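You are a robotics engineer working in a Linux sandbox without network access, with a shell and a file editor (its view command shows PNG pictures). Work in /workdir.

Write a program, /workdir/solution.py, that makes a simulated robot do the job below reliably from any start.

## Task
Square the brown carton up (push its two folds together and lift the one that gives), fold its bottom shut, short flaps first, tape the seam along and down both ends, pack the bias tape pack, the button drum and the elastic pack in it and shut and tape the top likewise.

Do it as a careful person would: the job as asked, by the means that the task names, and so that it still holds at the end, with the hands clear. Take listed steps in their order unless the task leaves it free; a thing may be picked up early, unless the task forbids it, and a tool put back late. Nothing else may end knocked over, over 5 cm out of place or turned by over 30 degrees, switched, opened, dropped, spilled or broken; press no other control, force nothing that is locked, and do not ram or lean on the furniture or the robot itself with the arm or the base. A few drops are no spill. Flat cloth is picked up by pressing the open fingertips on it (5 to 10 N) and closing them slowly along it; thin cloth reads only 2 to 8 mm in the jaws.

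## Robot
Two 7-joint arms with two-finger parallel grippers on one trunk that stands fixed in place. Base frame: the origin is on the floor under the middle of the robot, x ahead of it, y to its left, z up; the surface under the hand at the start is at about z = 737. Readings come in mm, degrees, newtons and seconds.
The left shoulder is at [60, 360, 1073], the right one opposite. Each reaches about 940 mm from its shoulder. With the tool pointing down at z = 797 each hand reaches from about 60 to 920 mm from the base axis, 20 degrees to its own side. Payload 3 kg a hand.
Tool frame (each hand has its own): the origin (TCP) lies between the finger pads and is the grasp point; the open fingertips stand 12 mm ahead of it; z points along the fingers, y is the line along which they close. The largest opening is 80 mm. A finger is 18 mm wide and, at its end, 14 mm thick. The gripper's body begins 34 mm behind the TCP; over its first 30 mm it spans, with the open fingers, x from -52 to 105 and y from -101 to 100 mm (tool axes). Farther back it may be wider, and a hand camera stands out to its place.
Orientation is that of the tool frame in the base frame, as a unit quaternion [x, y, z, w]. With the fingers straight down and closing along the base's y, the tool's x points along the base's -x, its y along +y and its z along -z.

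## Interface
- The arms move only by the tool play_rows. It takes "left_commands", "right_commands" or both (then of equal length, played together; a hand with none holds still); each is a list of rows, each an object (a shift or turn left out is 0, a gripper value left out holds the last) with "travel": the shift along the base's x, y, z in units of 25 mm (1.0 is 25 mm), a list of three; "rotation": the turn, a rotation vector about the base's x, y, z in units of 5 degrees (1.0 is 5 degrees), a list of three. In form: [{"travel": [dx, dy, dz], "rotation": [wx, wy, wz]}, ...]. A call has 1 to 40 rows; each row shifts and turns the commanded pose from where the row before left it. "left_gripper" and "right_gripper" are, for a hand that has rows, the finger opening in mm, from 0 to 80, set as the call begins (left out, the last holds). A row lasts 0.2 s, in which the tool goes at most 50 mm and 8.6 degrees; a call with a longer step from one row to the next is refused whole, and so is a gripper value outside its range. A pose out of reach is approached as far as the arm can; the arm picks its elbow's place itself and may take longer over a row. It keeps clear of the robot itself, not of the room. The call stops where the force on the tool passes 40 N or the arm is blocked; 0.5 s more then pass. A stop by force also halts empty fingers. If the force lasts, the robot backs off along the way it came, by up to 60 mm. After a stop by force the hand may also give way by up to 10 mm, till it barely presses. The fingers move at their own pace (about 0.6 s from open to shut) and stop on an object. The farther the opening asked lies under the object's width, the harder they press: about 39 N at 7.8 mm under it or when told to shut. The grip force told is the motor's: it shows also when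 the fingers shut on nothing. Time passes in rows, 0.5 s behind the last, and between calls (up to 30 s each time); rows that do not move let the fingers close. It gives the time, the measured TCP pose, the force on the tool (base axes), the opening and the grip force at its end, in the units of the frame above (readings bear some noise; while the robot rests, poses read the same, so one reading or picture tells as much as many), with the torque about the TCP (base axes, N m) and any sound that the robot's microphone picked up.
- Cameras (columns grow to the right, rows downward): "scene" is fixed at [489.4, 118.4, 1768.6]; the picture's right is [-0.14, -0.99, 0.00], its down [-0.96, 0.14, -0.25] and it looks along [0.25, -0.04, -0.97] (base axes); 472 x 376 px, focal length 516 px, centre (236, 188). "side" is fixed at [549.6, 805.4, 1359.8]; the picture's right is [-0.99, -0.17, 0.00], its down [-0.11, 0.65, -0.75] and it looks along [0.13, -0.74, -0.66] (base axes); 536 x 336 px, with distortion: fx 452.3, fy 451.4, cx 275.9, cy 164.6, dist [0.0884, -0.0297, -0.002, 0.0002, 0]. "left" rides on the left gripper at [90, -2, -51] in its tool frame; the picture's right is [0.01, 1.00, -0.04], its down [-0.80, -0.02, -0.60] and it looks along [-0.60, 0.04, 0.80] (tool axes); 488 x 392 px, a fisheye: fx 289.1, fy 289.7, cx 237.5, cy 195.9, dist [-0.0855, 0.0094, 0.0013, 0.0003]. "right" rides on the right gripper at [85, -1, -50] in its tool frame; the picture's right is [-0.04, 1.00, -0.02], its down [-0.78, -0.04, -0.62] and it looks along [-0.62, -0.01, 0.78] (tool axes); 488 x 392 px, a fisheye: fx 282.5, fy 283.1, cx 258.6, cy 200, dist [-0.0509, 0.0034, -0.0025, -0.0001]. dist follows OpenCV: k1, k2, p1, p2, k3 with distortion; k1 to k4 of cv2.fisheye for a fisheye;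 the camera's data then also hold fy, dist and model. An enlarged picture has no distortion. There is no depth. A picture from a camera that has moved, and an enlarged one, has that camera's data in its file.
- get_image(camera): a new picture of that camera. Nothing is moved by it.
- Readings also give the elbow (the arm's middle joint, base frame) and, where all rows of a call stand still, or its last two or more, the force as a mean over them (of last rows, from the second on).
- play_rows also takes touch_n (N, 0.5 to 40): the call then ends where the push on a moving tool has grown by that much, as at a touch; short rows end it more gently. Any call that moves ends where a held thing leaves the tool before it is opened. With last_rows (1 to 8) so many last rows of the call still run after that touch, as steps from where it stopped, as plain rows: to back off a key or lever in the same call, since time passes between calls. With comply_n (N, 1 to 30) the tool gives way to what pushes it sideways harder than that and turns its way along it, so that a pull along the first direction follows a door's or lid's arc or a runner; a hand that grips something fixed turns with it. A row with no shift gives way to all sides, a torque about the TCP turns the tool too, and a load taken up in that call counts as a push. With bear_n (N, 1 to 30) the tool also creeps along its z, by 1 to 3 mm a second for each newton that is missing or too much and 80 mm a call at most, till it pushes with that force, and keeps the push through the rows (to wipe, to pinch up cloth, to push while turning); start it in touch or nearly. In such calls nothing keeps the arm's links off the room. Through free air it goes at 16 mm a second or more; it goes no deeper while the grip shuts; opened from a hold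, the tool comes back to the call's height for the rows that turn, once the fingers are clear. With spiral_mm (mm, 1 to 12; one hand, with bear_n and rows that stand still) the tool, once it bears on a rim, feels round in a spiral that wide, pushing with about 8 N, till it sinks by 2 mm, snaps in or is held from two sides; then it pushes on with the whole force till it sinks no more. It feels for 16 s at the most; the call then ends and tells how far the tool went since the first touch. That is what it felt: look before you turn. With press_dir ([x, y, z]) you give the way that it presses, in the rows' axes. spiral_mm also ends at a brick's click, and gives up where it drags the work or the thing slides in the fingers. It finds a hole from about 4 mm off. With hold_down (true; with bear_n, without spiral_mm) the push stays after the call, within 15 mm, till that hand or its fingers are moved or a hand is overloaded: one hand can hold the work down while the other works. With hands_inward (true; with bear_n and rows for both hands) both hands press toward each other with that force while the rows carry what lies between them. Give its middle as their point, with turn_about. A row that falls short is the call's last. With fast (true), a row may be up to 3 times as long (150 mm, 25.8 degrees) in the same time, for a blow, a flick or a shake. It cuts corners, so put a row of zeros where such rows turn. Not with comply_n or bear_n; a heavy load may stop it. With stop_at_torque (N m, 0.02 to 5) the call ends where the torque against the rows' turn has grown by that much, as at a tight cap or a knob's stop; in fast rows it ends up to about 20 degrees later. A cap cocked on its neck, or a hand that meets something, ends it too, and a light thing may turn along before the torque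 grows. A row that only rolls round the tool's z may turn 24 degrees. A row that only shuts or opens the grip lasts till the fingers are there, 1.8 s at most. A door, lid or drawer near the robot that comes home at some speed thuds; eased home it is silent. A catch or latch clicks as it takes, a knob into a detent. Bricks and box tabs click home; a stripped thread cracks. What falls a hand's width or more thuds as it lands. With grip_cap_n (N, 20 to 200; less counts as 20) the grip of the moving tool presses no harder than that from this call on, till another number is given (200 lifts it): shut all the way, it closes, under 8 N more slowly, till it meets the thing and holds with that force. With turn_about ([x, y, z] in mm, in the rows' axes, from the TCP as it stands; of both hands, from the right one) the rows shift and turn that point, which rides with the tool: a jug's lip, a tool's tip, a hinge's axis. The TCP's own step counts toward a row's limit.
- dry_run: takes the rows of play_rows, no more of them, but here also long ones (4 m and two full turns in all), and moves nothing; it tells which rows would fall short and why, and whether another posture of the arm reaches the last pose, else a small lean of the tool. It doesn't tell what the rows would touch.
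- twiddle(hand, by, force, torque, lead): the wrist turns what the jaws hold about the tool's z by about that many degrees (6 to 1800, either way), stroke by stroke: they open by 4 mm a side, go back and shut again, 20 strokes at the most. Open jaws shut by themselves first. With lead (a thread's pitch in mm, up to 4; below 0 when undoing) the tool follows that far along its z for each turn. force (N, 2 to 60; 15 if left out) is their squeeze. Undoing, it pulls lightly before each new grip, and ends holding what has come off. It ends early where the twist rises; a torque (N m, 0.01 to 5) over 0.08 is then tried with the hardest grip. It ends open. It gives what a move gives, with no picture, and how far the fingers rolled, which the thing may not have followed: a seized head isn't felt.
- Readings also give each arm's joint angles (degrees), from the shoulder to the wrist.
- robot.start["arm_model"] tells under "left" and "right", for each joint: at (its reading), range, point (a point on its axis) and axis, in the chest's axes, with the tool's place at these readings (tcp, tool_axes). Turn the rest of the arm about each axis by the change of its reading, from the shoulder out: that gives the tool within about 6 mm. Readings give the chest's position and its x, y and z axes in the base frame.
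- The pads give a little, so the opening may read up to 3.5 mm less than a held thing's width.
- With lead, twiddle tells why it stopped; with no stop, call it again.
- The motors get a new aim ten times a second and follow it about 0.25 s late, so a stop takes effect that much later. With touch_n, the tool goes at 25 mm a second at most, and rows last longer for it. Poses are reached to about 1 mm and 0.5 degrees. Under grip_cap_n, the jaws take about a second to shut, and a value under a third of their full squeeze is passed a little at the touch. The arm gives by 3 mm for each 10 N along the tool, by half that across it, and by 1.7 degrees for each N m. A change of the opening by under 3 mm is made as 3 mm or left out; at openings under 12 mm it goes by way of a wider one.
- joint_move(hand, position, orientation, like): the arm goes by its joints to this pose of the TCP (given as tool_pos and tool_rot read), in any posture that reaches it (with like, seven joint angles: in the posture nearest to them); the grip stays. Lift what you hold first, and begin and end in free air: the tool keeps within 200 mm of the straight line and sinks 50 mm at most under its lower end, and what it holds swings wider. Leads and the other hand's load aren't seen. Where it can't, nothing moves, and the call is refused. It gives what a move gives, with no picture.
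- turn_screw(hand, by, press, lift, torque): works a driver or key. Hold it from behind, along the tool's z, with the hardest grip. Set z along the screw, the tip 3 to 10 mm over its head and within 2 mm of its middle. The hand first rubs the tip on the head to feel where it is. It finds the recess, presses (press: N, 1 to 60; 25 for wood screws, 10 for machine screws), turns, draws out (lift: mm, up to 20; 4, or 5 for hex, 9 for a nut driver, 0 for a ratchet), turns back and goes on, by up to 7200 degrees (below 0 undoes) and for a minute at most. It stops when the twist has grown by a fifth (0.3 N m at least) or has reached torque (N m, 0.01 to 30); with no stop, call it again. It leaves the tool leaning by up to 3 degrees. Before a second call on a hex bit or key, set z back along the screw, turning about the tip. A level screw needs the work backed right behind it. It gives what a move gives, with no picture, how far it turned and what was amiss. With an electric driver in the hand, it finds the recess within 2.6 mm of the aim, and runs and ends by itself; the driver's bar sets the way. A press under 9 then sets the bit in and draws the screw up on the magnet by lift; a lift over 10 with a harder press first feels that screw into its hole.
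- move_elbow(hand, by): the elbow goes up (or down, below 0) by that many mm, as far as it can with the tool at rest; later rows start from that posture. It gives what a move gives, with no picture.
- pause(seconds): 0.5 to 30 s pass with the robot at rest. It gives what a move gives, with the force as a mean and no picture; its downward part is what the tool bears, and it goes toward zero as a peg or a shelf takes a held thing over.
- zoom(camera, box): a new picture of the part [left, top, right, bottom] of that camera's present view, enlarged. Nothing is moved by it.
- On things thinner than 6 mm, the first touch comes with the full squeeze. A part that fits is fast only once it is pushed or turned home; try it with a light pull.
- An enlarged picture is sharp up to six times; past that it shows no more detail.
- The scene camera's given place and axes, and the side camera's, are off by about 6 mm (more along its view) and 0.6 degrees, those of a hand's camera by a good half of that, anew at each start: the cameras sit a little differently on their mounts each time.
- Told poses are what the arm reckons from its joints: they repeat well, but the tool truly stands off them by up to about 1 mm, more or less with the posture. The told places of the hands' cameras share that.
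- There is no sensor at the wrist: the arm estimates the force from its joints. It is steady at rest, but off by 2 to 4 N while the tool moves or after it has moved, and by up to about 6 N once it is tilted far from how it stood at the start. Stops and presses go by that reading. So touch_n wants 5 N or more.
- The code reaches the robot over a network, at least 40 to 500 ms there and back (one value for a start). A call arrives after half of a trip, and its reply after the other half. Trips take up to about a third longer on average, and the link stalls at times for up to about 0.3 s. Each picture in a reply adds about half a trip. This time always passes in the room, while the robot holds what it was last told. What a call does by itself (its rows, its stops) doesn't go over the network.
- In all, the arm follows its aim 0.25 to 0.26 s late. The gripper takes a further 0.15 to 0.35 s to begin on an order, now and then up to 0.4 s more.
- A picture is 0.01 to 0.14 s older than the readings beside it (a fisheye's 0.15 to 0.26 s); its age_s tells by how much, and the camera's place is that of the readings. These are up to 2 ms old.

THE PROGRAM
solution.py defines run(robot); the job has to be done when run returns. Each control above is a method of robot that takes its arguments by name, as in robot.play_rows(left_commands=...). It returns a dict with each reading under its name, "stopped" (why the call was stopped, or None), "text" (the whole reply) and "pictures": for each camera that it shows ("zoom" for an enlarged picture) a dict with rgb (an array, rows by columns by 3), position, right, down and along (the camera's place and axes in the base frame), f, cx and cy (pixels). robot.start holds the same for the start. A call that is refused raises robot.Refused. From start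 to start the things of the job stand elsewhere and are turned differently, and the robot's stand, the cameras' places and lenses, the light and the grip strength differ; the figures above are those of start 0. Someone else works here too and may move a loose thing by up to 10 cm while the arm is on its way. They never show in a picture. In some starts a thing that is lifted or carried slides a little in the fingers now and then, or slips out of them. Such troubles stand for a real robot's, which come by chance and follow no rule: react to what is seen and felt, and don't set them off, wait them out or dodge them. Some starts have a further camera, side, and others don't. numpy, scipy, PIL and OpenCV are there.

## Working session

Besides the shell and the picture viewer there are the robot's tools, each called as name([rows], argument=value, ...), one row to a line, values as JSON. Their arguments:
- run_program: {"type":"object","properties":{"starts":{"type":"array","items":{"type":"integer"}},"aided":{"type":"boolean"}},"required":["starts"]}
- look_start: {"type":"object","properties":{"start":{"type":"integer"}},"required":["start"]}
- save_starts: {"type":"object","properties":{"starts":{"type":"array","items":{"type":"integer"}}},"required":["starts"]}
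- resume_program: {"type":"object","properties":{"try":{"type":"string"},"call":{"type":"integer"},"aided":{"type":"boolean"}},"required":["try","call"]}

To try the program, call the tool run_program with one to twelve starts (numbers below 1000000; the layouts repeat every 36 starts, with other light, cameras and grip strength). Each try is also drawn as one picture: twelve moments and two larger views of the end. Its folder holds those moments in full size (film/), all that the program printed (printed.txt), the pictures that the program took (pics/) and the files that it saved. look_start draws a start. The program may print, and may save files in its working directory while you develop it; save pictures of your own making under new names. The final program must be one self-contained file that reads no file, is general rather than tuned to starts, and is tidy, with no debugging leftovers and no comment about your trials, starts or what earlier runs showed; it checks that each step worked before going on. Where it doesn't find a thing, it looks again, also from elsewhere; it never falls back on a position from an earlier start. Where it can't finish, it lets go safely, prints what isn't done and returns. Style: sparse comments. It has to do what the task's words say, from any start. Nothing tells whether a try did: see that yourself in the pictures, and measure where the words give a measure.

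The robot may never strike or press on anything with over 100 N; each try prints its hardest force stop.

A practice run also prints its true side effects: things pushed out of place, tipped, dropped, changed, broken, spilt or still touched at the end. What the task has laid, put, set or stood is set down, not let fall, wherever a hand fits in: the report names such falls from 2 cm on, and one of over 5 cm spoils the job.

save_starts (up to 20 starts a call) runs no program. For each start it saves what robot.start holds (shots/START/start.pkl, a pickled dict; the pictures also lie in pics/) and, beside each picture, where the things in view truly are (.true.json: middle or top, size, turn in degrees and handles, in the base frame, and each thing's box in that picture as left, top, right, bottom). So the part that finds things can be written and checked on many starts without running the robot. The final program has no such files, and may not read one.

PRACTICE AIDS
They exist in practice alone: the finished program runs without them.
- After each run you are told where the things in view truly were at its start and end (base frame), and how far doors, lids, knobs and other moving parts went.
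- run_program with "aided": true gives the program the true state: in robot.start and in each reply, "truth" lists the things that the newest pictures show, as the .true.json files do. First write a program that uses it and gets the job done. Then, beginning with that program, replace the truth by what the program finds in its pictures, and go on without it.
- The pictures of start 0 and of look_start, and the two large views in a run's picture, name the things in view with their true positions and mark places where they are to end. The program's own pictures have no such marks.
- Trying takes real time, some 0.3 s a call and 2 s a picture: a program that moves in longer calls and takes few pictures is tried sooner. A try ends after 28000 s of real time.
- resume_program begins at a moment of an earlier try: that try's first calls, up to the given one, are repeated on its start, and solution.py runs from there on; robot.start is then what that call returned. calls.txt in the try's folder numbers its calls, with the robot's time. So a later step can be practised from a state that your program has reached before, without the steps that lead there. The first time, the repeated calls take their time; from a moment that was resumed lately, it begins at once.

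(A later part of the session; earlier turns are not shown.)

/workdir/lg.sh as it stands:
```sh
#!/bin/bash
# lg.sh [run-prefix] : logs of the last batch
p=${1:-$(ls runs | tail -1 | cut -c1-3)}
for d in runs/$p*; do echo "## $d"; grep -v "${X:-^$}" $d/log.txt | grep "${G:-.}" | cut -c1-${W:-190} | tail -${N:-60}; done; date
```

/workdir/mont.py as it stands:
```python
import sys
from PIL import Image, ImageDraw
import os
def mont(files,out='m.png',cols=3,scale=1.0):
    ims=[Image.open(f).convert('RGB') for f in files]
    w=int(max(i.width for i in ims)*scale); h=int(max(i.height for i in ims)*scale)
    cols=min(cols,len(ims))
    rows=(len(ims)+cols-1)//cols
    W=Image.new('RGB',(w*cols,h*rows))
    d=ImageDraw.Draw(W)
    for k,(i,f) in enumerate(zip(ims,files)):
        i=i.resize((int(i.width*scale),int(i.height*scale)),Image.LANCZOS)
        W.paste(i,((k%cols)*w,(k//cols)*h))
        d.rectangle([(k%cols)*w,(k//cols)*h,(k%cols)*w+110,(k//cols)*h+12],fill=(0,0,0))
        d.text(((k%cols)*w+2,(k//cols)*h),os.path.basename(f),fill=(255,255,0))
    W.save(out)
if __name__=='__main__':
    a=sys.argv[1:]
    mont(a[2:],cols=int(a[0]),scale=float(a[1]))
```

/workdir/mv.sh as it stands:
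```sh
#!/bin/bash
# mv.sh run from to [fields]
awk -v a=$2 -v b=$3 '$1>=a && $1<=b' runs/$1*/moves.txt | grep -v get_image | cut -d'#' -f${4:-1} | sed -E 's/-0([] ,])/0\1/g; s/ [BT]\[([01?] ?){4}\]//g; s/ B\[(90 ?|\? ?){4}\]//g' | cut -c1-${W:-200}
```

run_program(starts=[37,49,44,47,62,51,52,53], aided=true)

```text
start 37: the program ran to its end; ended at 278 s after 130 calls; force stops 0; side effects: post carton front bottom is still touched; tape gun is still touched; picture: runs/080_start37/film.png
truly, at the start (base frame, mm): brown carton middle [611.0, 144.0, 749.0], turned -97.0 degrees; bias tape pack middle [610.0, -323.0, 774.0], turned -122.0 degrees; brown carton inside top [567.0, 149.0, 825.0], turned -97.0 degrees; button drum middle [553.0, -251.0, 775.0], turned 112.0 degrees; elastic pack middle [667.0, -256.0, 773.0], turned 54.0 degrees; red tape gun middle [578.0, 400.0, 776.0], turned 20.0 degrees; brown carton left wall middle [615.0, 178.0, 755.0], turned to 2.0 degrees (shut 90.0, open 0.0); brown carton left bottom flap middle [531.0, 188.0, 755.0], turned to 0.0 degrees (shut 90.0, open 0.0); brown carton left top flap middle [700.0, 169.0, 755.0], turned to 0.0 degrees (shut 90.0, open 0.0); brown carton front bottom flap middle [523.0, 154.0, 749.0], turned to 0.0 degrees (shut 90.0, open 0.0); brown carton front top flap middle [700.0, 133.0, 749.0], turned to 0.0 degrees (shut 90.0, open 0.0); order board middle [614.0, -286.0, 753.0], turned -92.0 degrees; brown carton back wall middle [594.0, -5.0, 758.0], turned to 178.0 degrees (shut 90.0, open 0.0); brown carton back bottom flap middle [506.0, 5.0, 758.0], turned to 0.0 degrees (shut 90.0, open 0.0); carton leaflet middle [874.0, 40.0, 880.0], turned -100.0 degrees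; small yellow t-shirt middle [473.0, -529.0, 797.0], its own corners (two of the hem, then the upper outer ends) [[484.0, -608.0, 767.0], [470.0, -536.0, 767.0], [568.0, -473.0, 767.0], [401.0, -590.0, 767.0]], the middle of its top edge [490.0, -444.0, 771.0], 20% lying open
truly, at the end (base frame, mm): brown carton middle [575.0, 19.0, 873.0], turned 14.0 degrees; bias tape pack middle [610.0, -323.0, 774.0], turned -122.0 degrees; brown carton inside top [557.0, 94.0, 918.0], turned 14.0 degrees; button drum middle [553.0, -251.0, 775.0], turned 112.0 degrees; elastic pack middle [667.0, -256.0, 773.0], turned 54.0 degrees; brown carton front bottom flap middle [566.0, 56.0, 924.0], turned to 90.3 degrees (shut 90.0, open 0.0); red tape gun middle [765.0, 143.0, 1060.0], turned -173.0 degrees; brown carton right bottom flap middle [631.0, 113.0, 920.0], turned to 90.0 degrees (shut 90.0, open 0.0); brown carton back bottom flap middle [554.0, 133.0, 924.0], turned to 90.3 degrees (shut 90.0, open 0.0); brown carton left bottom flap middle [489.0, 76.0, 920.0], turned to 90.0 degrees (shut 90.0, open 0.0); brown carton right wall middle [668.0, 121.0, 873.0], turned to 87.4 degrees (shut 90.0, open 0.0); brown carton back wall middle [545.0, 170.0, 873.0], turned to 92.6 degrees (shut 90.0, open 0.0); brown carton front top flap middle [575.0, 19.0, 785.0], turned to -1.0 degrees (shut 90.0, open 0.0); brown carton left wall middle [451.0, 68.0, 873.0], turned to 87.4 degrees (shut 90.0, open 0.0); brown carton right top flap middle [669.0, 121.0, 789.0], turned to -0.0 degrees (shut 90.0, open 0.0); brown carton back top flap middle [545.0, 168.0, 785.0], turned to 2.3 degrees (shut 90.0, open 0.0)
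truly, parts that move: brown carton left wall turns from 90 (shut) to 0 (open) degrees: 2 at the start, 2 to 90.8 on the way, 87.4 at the end; brown carton left bottom flap turns from 90 (shut) to 0 (open) degrees: 0 at the start, 0 to 99.6 on the way, 90 at the end; brown carton left top flap turns from 90 (shut) to 0 (open) degrees: 0 at the start, 0 to 0 on the way, 0 at the end; brown carton front bottom flap turns from 90 (shut) to 0 (open) degrees: 0 at the start, -0.3 to 90.3 on the way, 90.3 at the end; brown carton front top flap turns from 90 (shut) to 0 (open) degrees: 0 at the start, -2.5 to 3.8 on the way, -1 at the end; brown carton back wall turns from 90 (shut) to 0 (open) degrees: 178 at the start, 89.2 to 178 on the way, 92.6 at the end; brown carton back bottom flap turns from 90 (shut) to 0 (open) degrees: 0 at the start, -0.6 to 90.3 on the way, 90.3 at the end; brown carton back top flap turns from 90 (shut) to 0 (open) degrees: 0 at the start, -1.2 to 3.7 on the way, 2.3 at the end

start 49: the program ran to its end; ended at 815 s after 339 calls; force stops 0; side effects: none; picture: runs/080_start49/film.png
truly, at the start (base frame, mm): bias tape pack middle [785.0, -204.0, 771.0], turned -92.0 degrees; brown carton inside top [625.0, 226.0, 823.0], turned -147.0 degrees; button drum middle [714.0, -266.0, 772.0], turned -79.0 degrees; elastic pack middle [693.0, -161.0, 770.0], turned 103.0 degrees; brown carton back bottom flap middle [476.0, 181.0, 756.0], turned to 0.0 degrees (shut 90.0, open 0.0); brown carton front bottom flap middle [601.0, 263.0, 747.0], turned to 0.0 degrees (shut 90.0, open 0.0); brown carton left bottom flap middle [633.0, 279.0, 753.0], turned to 0.0 degrees (shut 90.0, open 0.0); brown carton back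 wall middle [524.0, 107.0, 756.0], turned to 178.0 degrees (shut 90.0, open 0.0); brown carton left wall middle [679.0, 208.0, 753.0], turned to 2.0 degrees (shut 90.0, open 0.0); brown carton right bottom flap middle [448.0, 159.0, 749.0], turned to -0.0 degrees (shut 90.0, open 0.0); brown carton right wall middle [495.0, 88.0, 749.0], turned to 2.0 degrees (shut 90.0, open 0.0); brown carton right top flap middle [541.0, 17.0, 749.0], turned to -0.0 degrees (shut 90.0, open 0.0); brown carton back top flap middle [573.0, 32.0, 756.0], turned to 0.0 degrees (shut 90.0, open 0.0); brown carton left top flap middle [726.0, 137.0, 753.0], turned to 0.0 degrees (shut 90.0, open 0.0); brown carton front top flap middle [698.0, 114.0, 747.0], turned to 0.0 degrees (shut 90.0, open 0.0); order board middle [748.0, -200.0, 750.0], turned 17.0 degrees
truly, at the end (base frame, mm): brown carton middle [417.0, -13.0, 797.0], turned -167.0 degrees; bias tape pack middle [402.0, 39.0, 764.0], turned -76.0 degrees; brown carton inside top [400.0, 62.0, 753.0], turned -167.0 degrees; button drum middle [384.0, 104.0, 764.0], turned 115.0 degrees; elastic pack middle [400.0, 43.0, 793.0], turned -76.0 degrees; brown carton right top flap middle [325.0, 46.0, 844.0], turned to 89.9 degrees (shut 90.0, open 0.0); brown carton right wall middle [288.0, 36.0, 797.0], turned to 87.4 degrees (shut 90.0, open 0.0); brown carton right bottom flap middle [325.0, 46.0, 750.0], turned to 89.7 degrees (shut 90.0, open 0.0); brown carton back top flap middle [385.0, 98.0, 848.0], turned to 90.2 degrees (shut 90.0, open 0.0); brown carton front top flap middle [409.0, 25.0, 848.0], turned to 90.2 degrees (shut 90.0, open 0.0); brown carton back wall middle [376.0, 136.0, 797.0], turned to 92.6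 degrees (shut 90.0, open 0.0); brown carton back bottom flap middle [385.0, 98.0, 747.0], turned to 90.0 degrees (shut 90.0, open 0.0); brown carton front bottom flap middle [409.0, 25.0, 747.0], turned to 90.0 degrees (shut 90.0, open 0.0); brown carton left top flap middle [469.0, 77.0, 844.0], turned to 89.9 degrees (shut 90.0, open 0.0); brown carton left bottom flap middle [469.0, 77.0, 750.0], turned to 89.7 degrees (shut 90.0, open 0.0); brown carton left wall middle [506.0, 87.0, 797.0], turned to 87.4 degrees (shut 90.0, open 0.0)
truly, parts that move: brown carton back bottom flap turns from 90 (shut) to 0 (open) degrees: 0 at the start, 0 to 90.3 on the way, 90 at the end; brown carton front bottom flap turns from 90 (shut) to 0 (open) degrees: 0 at the start, -0.2 to 90.3 on the way, 90 at the end; brown carton left bottom flap turns from 90 (shut) to 0 (open) degrees: 0 at the start, 0 to 99.5 on the way, 89.7 at the end; brown carton back wall turns from 90 (shut) to 0 (open) degrees: 178 at the start, 89.9 to 178 on the way, 92.6 at the end; brown carton left wall turns from 90 (shut) to 0 (open) degrees: 2 at the start, 2 to 90.2 on the way, 87.4 at the end; brown carton right bottom flap turns from 90 (shut) to 0 (open) degrees: -0 at the start, -0 to 90.7 on the way, 89.7 at the end; brown carton right wall turns from 90 (shut) to 0 (open) degrees: 2 at the start, 2 to 90.1 on the way, 87.4 at the end; brown carton right top flap turns from 90 (shut) to 0 (open) degrees: -0 at the start, -0.1 to 99.9 on the way, 89.9 at the end

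start 44: the program ran to its end; ended at 357 s after 154 calls; force stops 0; side effects: post carton front bottom is still touched; tape gun is still touched; picture: runs/080_start44/film.png
truly, at the start (base frame, mm): bias tape pack middle [611.0, -93.0, 761.0], turned -155.0 degrees; brown carton inside top [593.0, 324.0, 814.0], turned -173.0 degrees; button drum middle [545.0, -29.0, 762.0], turned -135.0 degrees; elastic pack middle [642.0, 4.0, 760.0], turned 15.0 degrees; brown carton back bottom flap middle [439.0, 349.0, 746.0], turned to 0.0 degrees (shut 90.0, open 0.0); brown carton right bottom flap middle [404.0, 340.0, 739.0], turned to -0.0 degrees (shut 90.0, open 0.0); brown carton front bottom flap middle [587.0, 367.0, 737.0], turned to 0.0 degrees (shut 90.0, open 0.0); order board middle [609.0, -54.0, 741.0], turned -71.0 degrees; red tape gun middle [594.0, 606.0, 764.0], turned -13.0 degrees; brown carton left bottom flap middle [623.0, 368.0, 743.0], turned to 0.0 degrees (shut 90.0, open 0.0); brown carton back wall middle [450.0, 261.0, 746.0], turned to 178.0 degrees (shut 90.0, open 0.0); brown carton left wall middle [633.0, 284.0, 743.0], turned to 2.0 degrees (shut 90.0, open 0.0); brown carton back top flap middle [461.0, 172.0, 746.0], turned to 0.0 degrees (shut 90.0, open 0.0); brown carton front top flap middle [610.0, 191.0, 737.0], turned to 0.0 degrees (shut 90.0, open 0.0); brown carton left top flap middle [644.0, 199.0, 743.0], turned to 0.0 degrees (shut 90.0, open 0.0); small yellow t-shirt middle [749.0, -293.0, 787.0], its own corners (two of the hem, then the upper outer ends) [[790.0, -360.0, 756.0], [749.0, -300.0, 756.0], [813.0, -203.0, 756.0], [707.0, -377.0, 756.0]], the middle of its top edge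 [730.0, -208.0, 760.0], 20% lying open
truly, at the end (base frame, mm): brown carton middle [410.0, 45.0, 862.0], turned 14.0 degrees; bias tape pack middle [618.0, -94.0, 761.0], turned -156.0 degrees; brown carton inside top [392.0, 120.0, 906.0], turned 14.0 degrees; button drum middle [554.0, -29.0, 762.0], turned -136.0 degrees; elastic pack middle [652.0, 2.0, 760.0], turned 14.0 degrees; brown carton front bottom flap middle [401.0, 82.0, 912.0], turned to 90.2 degrees (shut 90.0, open 0.0); red tape gun middle [604.0, 174.0, 946.0], turned -172.0 degrees; brown carton right bottom flap middle [466.0, 139.0, 908.0], turned to 89.9 degrees (shut 90.0, open 0.0); brown carton back bottom flap middle [389.0, 159.0, 912.0], turned to 90.2 degrees (shut 90.0, open 0.0); brown carton left bottom flap middle [323.0, 102.0, 908.0], turned to 89.9 degrees (shut 90.0, open 0.0); brown carton right wall middle [503.0, 147.0, 862.0], turned to 87.5 degrees (shut 90.0, open 0.0); brown carton back wall middle [380.0, 196.0, 862.0], turned to 92.5 degrees (shut 90.0, open 0.0); brown carton front top flap middle [410.0, 45.0, 773.0], turned to -0.4 degrees (shut 90.0, open 0.0); brown carton left wall middle [286.0, 94.0, 862.0], turned to 87.5 degrees (shut 90.0, open 0.0); brown carton right top flap middle [503.0, 147.0, 777.0], turned to -0.1 degrees (shut 90.0, open 0.0); brown carton back top flap middle [380.0, 195.0, 773.0], turned to 1.5 degrees (shut 90.0, open 0.0)
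truly, parts that move: brown carton back bottom flap turns from 90 (shut) to 0 (open) degrees: 0 at the start, 0 to 90.3 on the way, 90.2 at the end; brown carton right bottom flap turns from 90 (shut) to 0 (open) degrees: -0 at the start, -0 to 90.7 on the way, 89.9 at the end; brown carton front bottom flap turns from 90 (shut) to 0 (open) degrees: 0 at the start, -0.1 to 90.3 on the way, 90.2 at the end; brown carton left bottom flap turns from 90 (shut) to 0 (open) degrees: 0 at the start, 0 to 99.6 on the way, 89.9 at the end; brown carton back wall turns from 90 (shut) to 0 (open) degrees: 178 at the start, 90.8 to 178 on the way, 92.5 at the end; brown carton left wall turns from 90 (shut) to 0 (open) degrees: 2 at the start, 2 to 89.2 on the way, 87.5 at the end; brown carton back top flap turns from 90 (shut) to 0 (open) degrees: 0 at the start, -1.9 to 4.1 on the way, 1.5 at the end; brown carton front top flap turns from 90 (shut) to 0 (open) degrees: 0 at the start, -2.7 to 3.6 on the way, -0.4 at the end

start 47: the program ran to its end; ended at 403 s after 164 calls; force stops 0; side effects: post carton is still touched; post carton back is still touched; tee basket is still touched; picture: runs/080_start47/film.png
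truly, at the start (base frame, mm): brown carton middle [683.0, 298.0, 747.0], turned -94.0 degrees; bias tape pack middle [836.0, -50.0, 772.0], turned 100.0 degrees; brown carton inside top [638.0, 301.0, 823.0], turned -94.0 degrees; button drum middle [892.0, -105.0, 773.0], turned 38.0 degrees; elastic pack middle [774.0, -104.0, 771.0], turned -64.0 degrees; brown carton left bottom flap middle [601.0, 339.0, 753.0], turned to 0.0 degrees (shut 90.0, open 0.0); brown carton front bottom flap middle [594.0, 304.0, 747.0], turned to 0.0 degrees (shut 90.0, open 0.0); small yellow t-shirt middle [725.0, -335.0, 798.0], its own corners (two of the hem, then the upper outer ends) [[731.0, -414.0, 767.0], [721.0, -342.0, 767.0], [823.0, -285.0, 767.0], [649.0, -390.0, 767.0]], the middle of its top edge [748.0, -251.0, 771.0], 21% lying open
truly, at the end (base frame, mm): brown carton middle [549.0, 24.0, 797.0], turned -170.0 degrees; bias tape pack middle [836.0, -50.0, 772.0], turned 100.0 degrees; brown carton inside top [536.0, 99.0, 753.0], turned -170.0 degrees; button drum middle [892.0, -105.0, 773.0], turned 38.0 degrees; elastic pack middle [774.0, -104.0, 771.0], turned -64.0 degrees; brown carton back wall middle [517.0, 174.0, 797.0], turned to 92.5 degrees (shut 90.0, open 0.0); brown carton front top flap middle [549.0, 24.0, 886.0], turned to -0.2 degrees (shut 90.0, open 0.0); brown carton back top flap middle [517.0, 174.0, 886.0], turned to 0.6 degrees (shut 90.0, open 0.0); brown carton back bottom flap middle [523.0, 136.0, 747.0], turned to 90.1 degrees (shut 90.0, open 0.0); brown carton front bottom flap middle [542.0, 61.0, 747.0], turned to 90.1 degrees (shut 90.0, open 0.0); brown carton left top flap middle [643.0, 118.0, 882.0], turned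 to 0.0 degrees (shut 90.0, open 0.0); brown carton left wall middle [643.0, 118.0, 797.0], turned to 87.5 degrees (shut 90.0, open 0.0); brown carton left bottom flap middle [606.0, 110.0, 750.0], turned to 89.8 degrees (shut 90.0, open 0.0); brown carton right bottom flap middle [460.0, 88.0, 750.0], turned to 89.8 degrees (shut 90.0, open 0.0); brown carton right top flap middle [423.0, 80.0, 882.0], turned to 0.0 degrees (shut 90.0, open 0.0); order board middle [832.0, -79.0, 751.0], turned 95.0 degrees
truly, parts that move: brown carton left bottom flap turns from 90 (shut) to 0 (open) degrees: 0 at the start, 0 to 99.8 on the way, 89.8 at the end; brown carton front bottom flap turns from 90 (shut) to 0 (open) degrees: 0 at the start, -0.2 to 90.3 on the way, 90.1 at the end; brown carton left wall turns from 90 (shut) to 0 (open) degrees: 2 at the start, 2 to 91 on the way, 87.5 at the end; brown carton right wall turns from 90 (shut) to 0 (open) degrees: 2 at the start, 2 to 91 on the way, 87.5 at the end; brown carton back wall turns from 90 (shut) to 0 (open) degrees: 178 at the start, 89 to 178 on the way, 92.5 at the end; brown carton back top flap turns from 90 (shut) to 0 (open) degrees: 0 at the start, -1 to 4.2 on the way, 0.6 at the end; brown carton left top flap turns from 90 (shut) to 0 (open) degrees: 0 at the start, 0 to 0 on the way, 0 at the end; brown carton back bottom flap turns from 90 (shut) to 0 (open) degrees: 0 at the start, 0 to 90.3 on the way, 90.1 at the end

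start 62: the program ran to its end; ended at 263 s after 123 calls; force stops 1, the hardest at 40 N; side effects: post carton back bottom is still touched; post carton front bottom is still touched; picture: runs/080_start62/film.png
truly, at the start (base frame, mm): bias tape pack middle [776.0, -222.0, 764.0], turned -158.0 degrees; brown carton inside top [719.0, 208.0, 818.0], turned 148.0 degrees; button drum middle [717.0, -164.0, 766.0], turned -81.0 degrees; elastic pack middle [832.0, -153.0, 763.0], turned 172.0 degrees; brown carton back bottom flap middle [616.0, 325.0, 750.0], turned to 0.0 degrees (shut 90.0, open 0.0); brown carton back wall middle [569.0, 250.0, 750.0], turned to 178.0 degrees (shut 90.0, open 0.0); brown carton right bottom flap middle [584.0, 341.0, 744.0], turned to -0.0 degrees (shut 90.0, open 0.0); brown carton right wall middle [539.0, 269.0, 744.0], turned to 2.0 degrees (shut 90.0, open 0.0); brown carton back top flap middle [522.0, 175.0, 750.0], turned to 0.0 degrees (shut 90.0, open 0.0); brown carton right top flap middle [494.0, 196.0, 744.0], turned to -0.0 degrees (shut 90.0, open 0.0); brown carton front bottom flap middle [743.0, 246.0, 741.0], turned to 0.0 degrees (shut 90.0, open 0.0); brown carton left bottom flap middle [771.0, 224.0, 748.0], turned to 0.0 degrees (shut 90.0, open 0.0); brown carton left wall middle [726.0, 152.0, 748.0], turned to 2.0 degrees (shut 90.0, open 0.0); red tape gun middle [760.0, 450.0, 768.0], turned 12.0 degrees; brown carton front top flap middle [649.0, 95.0, 741.0], turned to 0.0 degrees (shut 90.0, open 0.0); brown carton left top flap middle [681.0, 80.0, 748.0], turned to 0.0 degrees (shut 90.0, open 0.0)
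truly, at the end (base frame, mm): brown carton middle [565.0, 29.0, 866.0], turned 14.0 degrees; bias tape pack middle [776.0, -222.0, 764.0], turned -158.0 degrees; brown carton inside top [546.0, 103.0, 910.0], turned 14.0 degrees; button drum middle [717.0, -164.0, 766.0], turned -81.0 degrees; elastic pack middle [832.0, -153.0, 763.0], turned 172.0 degrees; brown carton right bottom flap middle [621.0, 124.0, 913.0], turned to 89.6 degrees (shut 90.0, open 0.0); brown carton back bottom flap middle [543.0, 143.0, 919.0], turned to 85.5 degrees (shut 90.0, open 0.0); brown carton front bottom flap middle [556.0, 66.0, 919.0], turned to 85.9 degrees (shut 90.0, open 0.0); brown carton right wall middle [658.0, 132.0, 866.0], turned to 87.5 degrees (shut 90.0, open 0.0); brown carton back wall middle [534.0, 180.0, 866.0], turned to 92.5 degrees (shut 90.0, open 0.0); brown carton left bottom flap middle [478.0, 85.0, 913.0], turned to 89.6 degrees (shut 90.0, open 0.0); brown carton right top flap middle [658.0, 131.0, 781.0], turned to -0.1 degrees (shut 90.0, open 0.0); brown carton left wall middle [441.0, 77.0, 866.0], turned to 87.5 degrees (shut 90.0, open 0.0); brown carton back top flap middle [535.0, 177.0, 777.0], turned to 4.0 degrees (shut 90.0, open 0.0); brown carton front top flap middle [565.0, 27.0, 777.0], turned to -2.4 degrees (shut 90.0, open 0.0); red tape gun middle [551.0, 265.0, 789.0], turned 13.0 degrees
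truly, parts that move: brown carton back bottom flap turns from 90 (shut) to 0 (open) degrees: 0 at the start, 0 to 90.3 on the way, 85.5 at the end; brown carton back wall turns from 90 (shut) to 0 (open) degrees: 178 at the start, 88.5 to 178 on the way, 92.5 at the end; brown carton right bottom flap turns from 90 (shut) to 0 (open) degrees: -0 at the start, -0.1 to 90.4 on the way, 89.6 at the end; brown carton right wall turns from 90 (shut) to 0 (open) degrees: 2 at the start, 2 to 91.5 on the way, 87.5 at the end; brown carton back top flap turns from 90 (shut) to 0 (open) degrees: 0 at the start, -1.1 to 4.4 on the way, 4 at the end; brown carton right top flap turns from 90 (shut) to 0 (open) degrees: -0 at the start, -0.1 to -0 on the way, -0.1 at the end; brown carton front bottom flap turns from 90 (shut) to 0 (open) degrees: 0 at the start, -0.2 to 90.3 on the way, 85.9 at the end; brown carton left bottom flap turns from 90 (shut) to 0 (open) degrees: 0 at the start, 0 to 99.5 on the way, 89.6 at the end

start 51: the program ran to its end; ended at 735 s after 342 calls; force stops 0; side effects: none; picture: runs/080_start51/film.png
truly, at the start (base frame, mm): bias tape pack middle [626.0, -84.0, 772.0], turned 68.0 degrees; brown carton inside top [523.0, 353.0, 825.0], turned -96.0 degrees; button drum middle [691.0, -19.0, 772.0], turned -12.0 degrees; elastic pack middle [704.0, -115.0, 771.0], turned -82.0 degrees; brown carton left bottom flap middle [487.0, 392.0, 754.0], turned to 0.0 degrees (shut 90.0, open 0.0); brown carton front bottom flap middle [479.0, 358.0, 748.0], turned to 0.0 degrees (shut 90.0, open 0.0); brown carton left wall middle [571.0, 383.0, 754.0], turned to 2.0 degrees (shut 90.0, open 0.0); order board middle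 [663.0, -59.0, 752.0], turned -170.0 degrees; brown carton back bottom flap middle [462.0, 209.0, 757.0], turned to 0.0 degrees (shut 90.0, open 0.0); brown carton left top flap middle [656.0, 373.0, 754.0], turned to 0.0 degrees (shut 90.0, open 0.0); brown carton back wall middle [551.0, 199.0, 757.0], turned to 178.0 degrees (shut 90.0, open 0.0); brown carton right bottom flap middle [462.0, 173.0, 750.0], turned to -0.0 degrees (shut 90.0, open 0.0); brown carton front top flap middle [656.0, 338.0, 748.0], turned to 0.0 degrees (shut 90.0, open 0.0); brown carton right wall middle [547.0, 164.0, 750.0], turned to 2.0 degrees (shut 90.0, open 0.0)
truly, at the end (base frame, mm): brown carton middle [405.0, 31.0, 799.0], turned -167.0 degrees; bias tape pack middle [394.0, 84.0, 765.0], turned -78.0 degrees; brown carton inside top [388.0, 105.0, 754.0], turned -167.0 degrees; button drum middle [376.0, 148.0, 765.0], turned -179.0 degrees; elastic pack middle [390.0, 87.0, 794.0], turned 103.0 degrees; brown carton right top flap middle [312.0, 90.0, 845.0], turned to 89.9 degrees (shut 90.0, open 0.0); brown carton right wall middle [276.0, 80.0, 799.0], turned to 87.5 degrees (shut 90.0, open 0.0); brown carton right bottom flap middle [312.0, 90.0, 752.0], turned to 89.7 degrees (shut 90.0, open 0.0); brown carton back top flap middle [373.0, 142.0, 849.0], turned to 90.2 degrees (shut 90.0, open 0.0); brown carton front top flap middle [396.0, 68.0, 849.0], turned to 90.2 degrees (shut 90.0, open 0.0); brown carton back wall middle [365.0, 179.0, 798.0], turned to 92.5 degrees (shut 90.0, open 0.0); brown carton back bottom flap middle [373.0, 142.0, 748.0], turned to 90.0 degrees (shut 90.0, open 0.0); brown carton front bottom flap middle [396.0, 68.0, 748.0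], turned to 90.0 degrees (shut 90.0, open 0.0); brown carton left top flap middle [457.0, 119.0, 845.0], turned to 89.9 degrees (shut 90.0, open 0.0); brown carton left bottom flap middle [457.0, 119.0, 752.0], turned to 89.7 degrees (shut 90.0, open 0.0); brown carton left wall middle [494.0, 129.0, 799.0], turned to 87.5 degrees (shut 90.0, open 0.0)
truly, parts that move: brown carton left bottom flap turns from 90 (shut) to 0 (open) degrees: 0 at the start, 0 to 100.1 on the way, 89.7 at the end; brown carton front bottom flap turns from 90 (shut) to 0 (open) degrees: 0 at the start, -0.1 to 90.3 on the way, 90 at the end; brown carton left wall turns from 90 (shut) to 0 (open) degrees: 2 at the start, 2 to 89.9 on the way, 87.5 at the end; brown carton back bottom flap turns from 90 (shut) to 0 (open) degrees: 0 at the start, -0.4 to 90.3 on the way, 90 at the end; brown carton left top flap turns from 90 (shut) to 0 (open) degrees: 0 at the start, 0 to 90.2 on the way, 89.9 at the end; brown carton back wall turns from 90 (shut) to 0 (open) degrees: 178 at the start, 90.1 to 178 on the way, 92.5 at the end; brown carton right bottom flap turns from 90 (shut) to 0 (open) degrees: -0 at the start, -0 to 90.6 on the way, 89.7 at the end; brown carton front top flap turns from 90 (shut) to 0 (open) degrees: 0 at the start, -3 to 90.3 on the way, 90.2 at the end

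start 52: the program ran to its end; ended at 284 s after 123 calls; force stops 0; side effects: post carton back bottom is still touched; post carton front bottom is still touched; tape gun is still touched; picture: runs/080_start52/film.png
truly, at the start (base frame, mm): bias tape pack middle [685.0, -59.0, 760.0], turned 175.0 degrees; brown carton inside top [634.0, 330.0, 812.0], turned -128.0 degrees; button drum middle [699.0, -160.0, 761.0], turned -156.0 degrees; elastic pack middle [634.0, -131.0, 759.0], turned -39.0 degrees; order board middle [678.0, -106.0, 740.0], turned 82.0 degrees; brown carton left bottom flap middle [624.0, 383.0, 742.0], turned to 0.0 degrees (shut 90.0, open 0.0); brown carton front bottom flap middle [599.0, 357.0, 736.0], turned to 0.0 degrees (shut 90.0, open 0.0); brown carton right top flap middle [624.0, 105.0, 738.0], turned to -0.0 degrees (shut 90.0, open 0.0); brown carton right wall middle [557.0, 156.0, 738.0], turned to 2.0 degrees (shut 90.0, open 0.0); brown carton back bottom flap middle [508.0, 239.0, 745.0], turned to 0.0 degrees (shut 90.0, open 0.0); brown carton back top flap middle [649.0, 130.0, 745.0], turned to 0.0 degrees (shut 90.0, open 0.0); brown carton back wall middle [578.0, 184.0, 745.0], turned to 178.0 degrees (shut 90.0, open 0.0); brown carton left wall middle [691.0, 331.0, 742.0], turned to 2.0 degrees (shut 90.0, open 0.0); brown carton right bottom flap middle [490.0, 208.0, 738.0], turned to -0.0 degrees (shut 90.0, open 0.0); brown carton left top flap middle [758.0, 279.0, 742.0], turned to 0.0 degrees (shut 90.0, open 0.0); brown carton front top flap middle [740.0, 249.0, 736.0], turned to 0.0 degrees (shut 90.0, open 0.0)
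truly, at the end (base frame, mm): brown carton middle [563.0, 39.0, 860.0], turned 14.0 degrees; bias tape pack middle [685.0, -59.0, 760.0], turned 175.0 degrees; brown carton inside top [545.0, 114.0, 905.0], turned 14.0 degrees; button drum middle [699.0, -160.0, 761.0], turned -156.0 degrees; elastic pack middle [634.0, -131.0, 759.0], turned -39.0 degrees; brown carton right bottom flap middle [619.0, 133.0, 907.0], turned to 89.7 degrees (shut 90.0, open 0.0); brown carton back bottom flap middle [542.0, 153.0, 911.0], turned to 89.8 degrees (shut 90.0, open 0.0); brown carton front bottom flap middle [554.0, 76.0, 911.0], turned to 90.0 degrees (shut 90.0, open 0.0); brown carton right wall middle [657.0, 141.0, 860.0], turned to 87.4 degrees (shut 90.0, open 0.0); brown carton back wall middle [533.0, 190.0, 860.0], turned to 92.6 degrees (shut 90.0, open 0.0); brown carton left bottom flap middle [477.0, 96.0, 907.0], turned to 89.7 degrees (shut 90.0, open 0.0); brown carton right top flap middle [657.0, 141.0, 775.0], turned to -0.0 degrees (shut 90.0, open 0.0); brown carton left wall middle [439.0, 88.0, 860.0], turned to 87.4 degrees (shut 90.0, open 0.0); brown carton back top flap middle [534.0, 188.0, 772.0], turned to 3.4 degrees (shut 90.0, open 0.0); brown carton front top flap middle [563.0, 38.0, 772.0], turned to -1.9 degrees (shut 90.0, open 0.0); red tape gun middle [387.0, 84.0, 915.0], turned 146.0 degrees
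truly, parts that move: brown carton left bottom flap turns from 90 (shut) to 0 (open) degrees: 0 at the start, 0 to 99.9 on the way, 89.7 at the end; brown carton front bottom flap turns from 90 (shut) to 0 (open) degrees: 0 at the start, -0.6 to 90.3 on the way, 90 at the end; brown carton right top flap turns from 90 (shut) to 0 (open) degrees: -0 at the start, -0 to -0 on the way, -0 at the end; brown carton right wall turns from 90 (shut) to 0 (open) degrees: 2 at the start, 2 to 89.3 on the way, 87.4 at the end; brown carton back bottom flap turns from 90 (shut) to 0 (open) degrees: 0 at the start, 0 to 90.3 on the way, 89.8 at the end; brown carton back top flap turns from 90 (shut) to 0 (open) degrees: 0 at the start, -0.8 to 4.8 on the way, 3.4 at the end; brown carton back wall turns from 90 (shut) to 0 (open) degrees: 178 at the start, 90.7 to 178 on the way, 92.6 at the end; brown carton left wall turns from 90 (shut) to 0 (open) degrees: 2 at the start, 2 to 89.3 on the way, 87.4 at the end

start 53: the program ran to its end; ended at 32 s after 27 calls; force stops 0; side effects: none; picture: runs/080_start53/film.png
truly, at the start (base frame, mm): bias tape pack middle [488.0, -80.0, 771.0], turned -99.0 degrees; brown carton inside top [616.0, 246.0, 823.0], turned 151.0 degrees; button drum middle [594.0, -51.0, 772.0], turned 168.0 degrees; elastic pack middle [559.0, -133.0, 770.0], turned -100.0 degrees; small yellow t-shirt middle [556.0, -359.0, 796.0], its own corners (two of the hem, then the upper outer ends) [[546.0, -438.0, 766.0], [551.0, -366.0, 766.0], [662.0, -329.0, 766.0], [470.0, -400.0, 766.0]], the middle of its top edge [593.0, -281.0, 770.0], 21% lying open; order board middle [536.0, -91.0, 750.0], turned 168.0 degrees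; brown carton back bottom flap middle [507.0, 358.0, 756.0], turned to 0.0 degrees (shut 90.0, open 0.0); dark willow basket middle [565.0, -364.0, 782.0], turned -10.0 degrees; brown carton back wall middle [463.0, 281.0, 756.0], turned to 178.0 degrees (shut 90.0, open 0.0); brown carton front bottom flap middle [638.0, 285.0, 747.0], turned to 0.0 degrees (shut 90.0, open 0.0); red tape gun middle [710.0, 502.0, 774.0], turned -3.0 degrees; brown carton left bottom flap middle [666.0, 264.0, 753.0], turned to 0.0 degrees (shut 90.0, open 0.0); brown carton left wall middle [625.0, 190.0, 753.0], turned to 2.0 degrees (shut 90.0, open 0.0); brown carton back top flap middle [420.0, 203.0, 756.0], turned to 0.0 degrees (shut 90.0, open 0.0); brown carton right top flap middle [391.0, 224.0, 749.0], turned to -0.0 degrees (shut 90.0, open 0.0); brown carton left top flap middle [583.0, 116.0, 753.0], turned to 0.0 degrees (shut 90.0, open 0.0)
truly, at the end (base frame, mm): brown carton middle [433.0, 336.0, 747.0], turned -153.0 degrees; bias tape pack middle [488.0, -80.0, 771.0], turned -99.0 degrees; brown carton inside top [413.0, 376.0, 823.0], turned -153.0 degrees; button drum middle [594.0, -51.0, 772.0], turned 168.0 degrees; elastic pack middle [559.0, -133.0, 770.0], turned -100.0 degrees; brown carton back bottom flap middle [260.0, 349.0, 755.0], turned to 0.5 degrees (shut 90.0, open 0.0); brown carton front bottom flap middle [394.0, 416.0, 747.0], turned to 0.0 degrees (shut 90.0, open 0.0); brown carton back top flap middle [339.0, 190.0, 755.0], turned to 0.5 degrees (shut 90.0, open 0.0); brown carton front top flap middle [473.0, 257.0, 747.0], turned to 0.0 degrees (shut 90.0, open 0.0); brown carton right bottom flap middle [230.0, 330.0, 749.0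], turned to -0.1 degrees (shut 90.0, open 0.0); brown carton left bottom flap middle [427.0, 428.0, 753.0], turned to 0.0 degrees (shut 90.0, open 0.0); brown carton right top flap middle [306.0, 178.0, 749.0], turned to -0.1 degrees (shut 90.0, open 0.0); brown carton left top flap middle [503.0, 276.0, 753.0], turned to 0.0 degrees (shut 90.0, open 0.0); brown carton back wall middle [299.0, 269.0, 756.0], turned to 178.0 degrees (shut 90.0, open 0.0); brown carton left wall middle [465.0, 352.0, 753.0], turned to 2.0 degrees (shut 90.0, open 0.0); order board middle [536.0, -91.0, 750.0], turned 168.0 degrees
truly, parts that move: brown carton back bottom flap turns from 90 (shut) to 0 (open) degrees: 0 at the start, 0 to 0.5 on the way, 0.5 at the end; brown carton back wall turns from 90 (shut) to 0 (open) degrees: 178 at the start, 178 to 178 on the way, 178 at the end; brown carton front bottom flap turns from 90 (shut) to 0 (open) degrees: 0 at the start, 0 to 0 on the way, 0 at the end; brown carton left bottom flap turns from 90 (shut) to 0 (open) degrees: 0 at the start, 0 to 0 on the way, 0 at the end; brown carton left wall turns from 90 (shut) to 0 (open) degrees: 2 at the start, 2 to 2 on the way, 2 at the end; brown carton back top flap turns from 90 (shut) to 0 (open) degrees: 0 at the start, 0 to 0.5 on the way, 0.5 at the end; brown carton right top flap turns from 90 (shut) to 0 (open) degrees: -0 at the start, -0.1 to -0 on the way, -0.1 at the end; brown carton left top flap turns from 90 (shut) to 0 (open) degrees: 0 at the start, 0 to 0 on the way, 0 at the end
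```

```bash
cd /workdir && G='FAILED\|heard\|>>\|stopped\|END\|REFUSED\|slipped\|Error' W=260 ./lg.sh | sed -E 's/\(the readings are from after the stop\); the commanded pose is now the measured one//'; python3 mont.py 2 1 runs/080_start49/ends.png runs/080_start51/ends.png
```

```text
## runs/080_start37
[127 277s] >> roll left hand out of reach, approached as far as the arm can: row 25 (row 25: joint 7 at its end (1 is at the shoulder); short by 4.0 mm and 0.0 degrees)
[127 277s] FAILED 6 tape the bottom Failed('a pose is out of reach') W87 B[90 90 90 90] T[? -0 -1 2] box 560,94,873 y14 t90 go:496 < _split:1381 < move:510 < roll:1059 < tape_far_end:1106 < run_gun:1133 < tape:1145
## runs/080_start44
[151 356s] FAILED 6 tape the bottom Failed('the tape does not take on an end of the carton') W88 B[90 90 90 90] T[? -0 -0 2] box 395,120,862 y14 t90 tape_wall:1078 < tape_far_end:1115 < run_gun:1133 < tape:1145
## runs/080_start47
[161 402s] >> turn_over the right wrist leant on something, up to 46 N | stopped in row 5 (right hand): the arm was blocked (hand on something outside)
[161 402s] FAILED 7 turn the carton over Failed('stopped in row 5 (right hand): the arm was blocked (hand on something outside); the commanded pose is now the measured one') W88 B[90 90 90 90] T[0 0 -0 1] box 533,99,798 y-170 t90 after_stop:506 < go:493 < _spl
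## runs/080_start49
[150 360s] REFUSED turn_over joint_move it found no way there; nothing moved
[338 814s] END real 1461 s
## runs/080_start51
[151 330s] REFUSED turn_over joint_move it found no way there; nothing moved
[341 735s] END real 2114 s
## runs/080_start52
[109 262s] >> roll heard: thud
[120 282s] FAILED 6 tape the bottom Failed('the tape does not take on an end of the carton') W87 B[90 90 90 90] T[? -0 -2 3] box 548,114,860 y14 t90 tape_wall:1078 < tape_near_end:1082 < run_gun:1133 < tape:1145
## runs/080_start53
[24 32s] >> lift_hands left hand out of reach, approached as far as the arm can: row 2 (row 2: joint 4 at its end (1 is at the shoulder); short by 20.0 mm and 0.0 degrees)
[24 32s] FAILED 1 slide the carton into reach Failed('a pose is out of reach') W2 B[0 ? 0 0] T[0 ? 0 0] go:496 < _split:1381 < lift_hands:597 < drag:722 < slide:694
## runs/080_start62
[120 263s] >> roll heard: thud | stopped in row 10 (left hand): the force on the tool passed its limit at 40 N 
[120 263s] FAILED 6 tape the bottom Failed('stopped in row 10 (left hand): the force on the tool passed its limit at 40 N ') W88 B[90 90 86 86] T[? -0 -2 4] box 550,104,866 y14 t
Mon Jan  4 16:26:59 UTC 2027
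```

View /workdir/m.png

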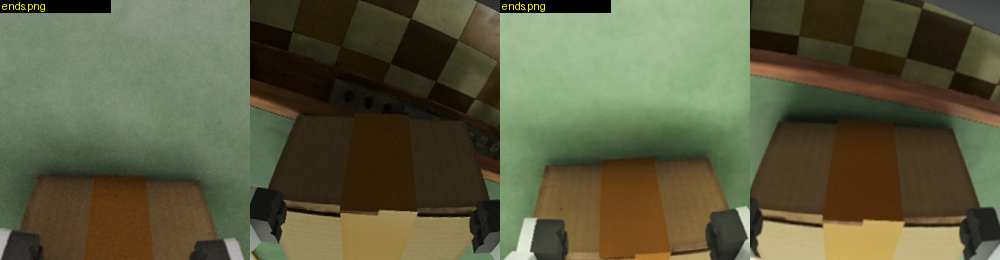

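```bash
cd /workdir && f(){ W=400 ./mv.sh $1 $2 $3 $4 | sed -E 's/ R [-0-9,]+ F[-0-9,]+ w[0-9]+//; s/W8[0-9] //; s/ T\[[^]]*\]//; s/ t90//; s/ [-0-9]+,[-0-9]+,[-0-9]+,[-0-9]+,[-0-9]+,[-0-9]+,[-0-9]+ #/ #/' | cut -c1-190; }; echo 37; f 080_start37 103 127 1,2,4; echo 44; f 080_start44 100 151 1,2,4 | awk 'NR<9 || NR>22'; declare -f f > lf.sh; echo 'f "$@"' >> lf.sh; chmod +x lf.sh
```

```text
37
103 grip_gun L 544,369,781 F-1,-1,2 w56 box 558,96,873 y14  # 12,28,-22,138,-72,-6,87 # 
104 grip_gun L 544,369,781 F-1,-1,2 w30 box 558,96,873 y14  # 12,27,-22,138,-72,-6,87 # c-39,17,18 h50,1,-11 piv18 pry10 M-2,-14,-10
105 grip_gun L 561,376,781 F-2,0,1 w30 box 558,96,873 y14  # 5,28,-15,137,-67,-3,80 # c-27,17,14 h63,2,-15 piv18 pry9 M30,-7,-7
106 grip_gun L 561,375,781 F0,0,1 w22 box 558,96,873 y14  # 5,28,-15,137,-67,-3,80 # c-27,18,13 h62,1,-15 piv18 pry10 M14,14,24
107 grip_gun L 545,369,881 F-1,0,-4 w22 box 558,96,873 y14  # -13,7,8,149,-37,9,50 # c-26,18,15 h62,0,-18 piv21 pry11 M17,19,-9
108 roll L 564,328,1037 F0,-1,-4 w22 box 558,96,873 y14  # -32,3,14,134,75,79,44 # c-26,18,15 h61,0,-19 piv21 pry11 M11,41,0
109 roll L 522,199,1037 F-2,3,-6 w22 box 558,95,873 y14  # -22,-7,22,145,90,70,43 # c-28,18,13 h62,0,-13 piv16 pry10 M16,44,-29
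110 roll L 460,200,1138 F0,0,-5 w22 box 558,96,873 y14  # -25,-31,21,153,88,81,58 # c-28,17,13 h63,0,-12 piv16 pry10 M-9,39,-3
111 roll L 384,52,1052 F-1,-1,-4 w22 box 558,96,873 y14  # -14,-36,46,163,121,67,50 # c-28,17,12 h62,0,-12 piv15 pry10 M21,50,-18
112 roll L 412,59,1052 F-4,-2,-4 w23 box 559,96,873 y14 heard: rip # -18,-30,45,159,117,67,49 # c-27,19,13 h61,-4,-12 piv16 pry14 M-27,47,-69
113 roll L 412,60,1069 F-4,-2,-5 w23 box 559,95,873 y14  # -18,-33,44,159,116,68,53 # c-27,19,13 h61,-4,-12 piv16 pry14 M-32,61,-77
114 roll L 418,61,1068 F-4,-2,-3 w24 box 560,95,873 y14 heard: rip # -19,-32,45,158,115,68,52 # c-29,20,12 h60,-6,-10 piv14 pry16 M-15,47,-63
115 roll L 412,60,1088 F-2,0,-6 w23 box 560,95,873 y14  # -17,-36,43,158,114,68,56 # c-29,19,12 h60,-4,-10 piv14 pry14 M-8,53,-27
116 roll L 419,61,1088 F-4,-1,-5 w24 box 560,95,873 y14 heard: rip # -19,-35,43,158,113,69,56 # c-31,21,12 h58,-6,-9 piv13 pry16 M-14,74,-75
117 roll L 404,58,1119 F-1,0,-5 w22 box 560,96,873 y14  # -14,-42,40,158,112,68,61 # c-34,17,12 h57,0,-9 piv13 pry11 M3,65,1
118 roll L 412,59,1121 F-2,-1,-5 w22 box 560,96,873 y14  # -16,-41,41,158,112,68,59 # c-34,18,12 h57,-1,-8 piv13 pry11 M33,41,-22
119 roll L 411,59,1111 F-4,-1,10 w22 box 559,96,873 y14 heard: rip # -16,-40,41,158,114,68,56 # c-33,16,12 h57,1,-9 piv13 pry10 M48,53,43
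120 roll L 467,72,1111 F-3,0,5 w22 box 560,96,873 y14 heard: rip, rip # -24,-28,43,150,109,68,53 # c-34,17,13 h58,1,-8 piv13 pry9 M25,66,12
121 tape_seam L 467,72,1111 F-3,0,5 w22 box 560,95,873 y14  # -24,-28,43,150,109,68,52 # c-34,16,12 h58,2,-8 piv13 pry9 M27,70,14
122 tape_seam L 467,72,1111 F-1,0,4 w22 box 560,94,873 y14  # -24,-28,43,150,109,68,52 # c-34,16,12 h58,1,-9 piv13 pry9 M29,74,30
123 tape_seam L 467,72,1110 F-1,0,4 w22 box 560,94,873 y14  # -24,-28,43,150,109,68,52 # c-34,16,13 h58,1,-8 piv13 pry9 M30,74,34
124 roll L 519,84,1111 F-3,-1,6 w22 box 560,94,873 y14 heard: rip # -28,-17,44,142,103,65,50 # c-34,16,13 h57,1,-9 piv13 pry9 M38,76,29
125 roll L 572,98,1112 F-2,-1,5 w22 box 560,94,873 y14 heard: rip # -31,-6,44,133,97,61,51 # c-34,17,13 h57,2,-9 piv13 pry9 M21,83,18
126 roll L 630,111,1112 F0,0,2 w23 box 560,94,873 y14 heard: rip # -30,6,43,122,88,57,56 # c-34,16,12 h58,2,-9 piv13 pry8 M35,57,43
127 roll L 803,153,1073 F0,-1,-6 w24 box 560,94,873 y14 left hand out of reach, approached as far as the arm can: row 25 (row 25: joint 7 at its end (1 is at the shoulder); short by 4.0 mm a
44
100 press_far_flap L 498,169,930 F0,-3,10 w0 B[90 90 0 90] box 540,150,862 y14  # 30,-2,-6,148,80,21,-33 # 
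101 fold_long_flaps L 498,169,930 F-1,-2,10 w0 B[90 90 0 90] box 540,150,862 y14  # 30,-2,-6,148,80,21,-33 # 
102 fold_long_flaps L 498,169,930 F-1,-2,11 w0 B[90 90 0 90] box 540,150,862 y14  # 30,-2,-6,148,80,21,-33 # 
103 fold_long_flaps L 498,171,930 F-1,2,9 w0 box 539,152,862 y14  # 30,-2,-6,148,80,21,-33 # 
104 fold_long_flaps L 487,208,967 F0,-1,-2 w0 box 539,154,862 y14  # 26,-12,-7,154,66,25,-24 # 
105 tape L 460,324,1015 F0,1,0 w0 box 539,154,862 y14  # 11,-27,-14,159,43,39,-19 # 
106 run_gun L 488,359,975 F0,0,1 w0 box 539,154,862 y14  # 1,-12,-1,148,0,44,-76 # 
109 veer L 548,600,975 F2,-1,0 w56 box 539,154,862 y14  # -11,2,-16,136,23,31,-58 # 
126 roll L 400,119,1055 F-5,-3,-6 w24 box 541,154,862 y14 heard: rip # 6,-30,12,164,104,61,46 # c-30,20,11 h58,-6,-10 piv14 pry16 M-18,23,-79
127 roll L 393,117,1074 F-3,-3,-7 w23 box 541,154,862 y14  # 7,-34,12,165,103,60,50 # c-31,19,12 h58,-4,-11 piv14 pry14 M-1,21,-49
128 roll L 400,120,1074 F-6,-3,-7 w24 box 541,154,862 y14 heard: rip # 6,-32,12,164,102,61,50 # c-32,20,11 h56,-5,-10 piv13 pry16 M-21,25,-77
129 roll L 384,116,1106 F-2,-4,-7 w22 box 541,154,862 y14  # 7,-40,13,166,100,60,56 # c-36,17,11 h56,0,-10 piv13 pry10 M2,24,-12
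130 roll L 394,118,1108 F-3,-2,-5 w22 box 541,154,862 y14  # 7,-39,12,164,100,60,54 # c-36,17,11 h55,0,-10 piv13 pry10 M14,5,-16
131 roll L 394,118,1098 F-2,-2,8 w23 box 541,154,862 y14 heard: rip # 7,-38,12,165,102,60,51 # c-36,15,11 h56,4,-10 piv13 pry7 M12,18,34
132 roll L 448,132,1098 F-4,-4,5 w23 box 541,154,862 y14 heard: rip, rip # 4,-26,10,156,98,62,48 # c-36,15,12 h56,4,-10 piv13 pry7 M41,16,12
133 tape_seam L 448,131,1098 F-4,-3,4 w23 box 541,154,862 y14  # 4,-26,10,156,98,61,48 # c-36,15,11 h56,4,-10 piv13 pry7 M39,23,17
134 tape_seam L 449,132,1098 F-5,-3,4 w23 box 541,153,862 y14  # 4,-26,10,156,98,61,48 # c-36,15,11 h56,3,-10 piv13 pry7 M37,22,18
135 tape_seam L 448,132,1097 F-4,-3,4 w23 box 542,152,862 y14  # 4,-26,10,156,98,61,48 # c-35,15,11 h55,3,-10 piv13 pry7 M37,25,21
136 roll L 501,146,1098 F-4,-3,3 w23 box 542,152,862 y14 heard: rip # 1,-17,8,148,94,63,47 # c-36,15,11 h56,3,-10 piv13 pry7 M23,23,26
137 roll L 553,157,1098 F-3,-4,3 w23 box 542,152,862 y14 heard: rip # 0,-8,6,139,91,64,48 # c-36,15,11 h56,3,-10 piv13 pry7 M21,23,19
138 roll L 612,172,1096 F-1,-3,-3 w23 box 542,153,862 y14 heard: rip # -1,2,5,128,88,66,53 # c-36,15,12 h56,4,-11 piv13 pry6 M36,20,31
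139 roll L 792,217,1020 F-2,-3,-6 w24 box 542,153,862 y14  # -7,47,3,74,77,87,113 # c-37,13,11 h55,7,-9 piv13 pry4 M-9,9,-1
140 tape_far_end L 792,217,1020 F-2,-3,-6 w24 box 542,152,862 y14  # -7,47,3,74,77,87,113 # c-37,13,11 h55,6,-10 piv13 pry4 M-9,11,-2
141 tape_far_end L 621,176,1020 F0,-2,-6 w24 box 395,120,862 y14  # -6,19,5,119,82,82,97 # c-37,13,12 h55,6,-10 piv13 pry4 M-14,-13,8
142 tape_far_end L 621,176,1021 F0,-2,-6 w24 box 395,120,862 y14  # -6,19,5,119,82,82,97 # c-38,13,12 h55,6,-10 piv13 pry4 M-14,-13,9
143 roll L 659,186,1008 F-2,-2,-5 w24 box 395,120,862 y14  # -7,28,5,109,81,86,111 # c-37,13,11 h55,6,-10 piv13 pry4 M-14,18,10
144 roll L 670,188,988 F-3,-4,-5 w24 box 395,120,862 y14  # -8,32,5,105,81,88,118 # c-38,13,11 h55,7,-10 piv13 pry4 M-19,20,1
145 roll L 652,184,989 F5,-2,-6 w27 box 395,120,862 y14 heard: rip # -8,30,5,109,81,88,115 # c-38,9,11 h55,12,-9 piv12 pry-2 M5,5,43
146 roll L 651,184,972 F2,-1,-5 w27 box 395,120,862 y14  # -7,32,5,109,81,87,114 # c-38,8,11 h54,13,-8 piv12 pry-3 M12,41,52
147 roll L 648,183,971 F3,-2,-5 w27 box 395,120,862 y14  # -8,31,6,110,81,87,113 # c-39,8,11 h54,14,-8 piv12 pry-4 M15,25,58
148 roll L 644,182,971 F6,-3,-6 w28 box 395,120,862 y14  # -8,31,6,110,81,87,113 # c-40,6,11 h53,16,-8 piv11 pry-6 M-3,5,66
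149 roll L 650,183,952 F0,-5,-6 w28 box 395,120,862 y14  # -8,34,6,108,81,87,113 # c-39,5,10 h53,16,-8 piv11 pry-6 M-32,-1,8
150 roll L 647,182,952 F1,-3,-7 w28 box 395,120,862 y14  # -8,34,6,109,81,87,112 # c-39,6,10 h53,16,-8 piv11 pry-6 M-6,33,29
151 roll L 645,182,952 F3,-2,-6 w28 box 395,120,862 y14  # -8,33,6,110,81,86,111 # c-40,6,10 h53,17,-8 piv11 pry-6 M10,29,54
```

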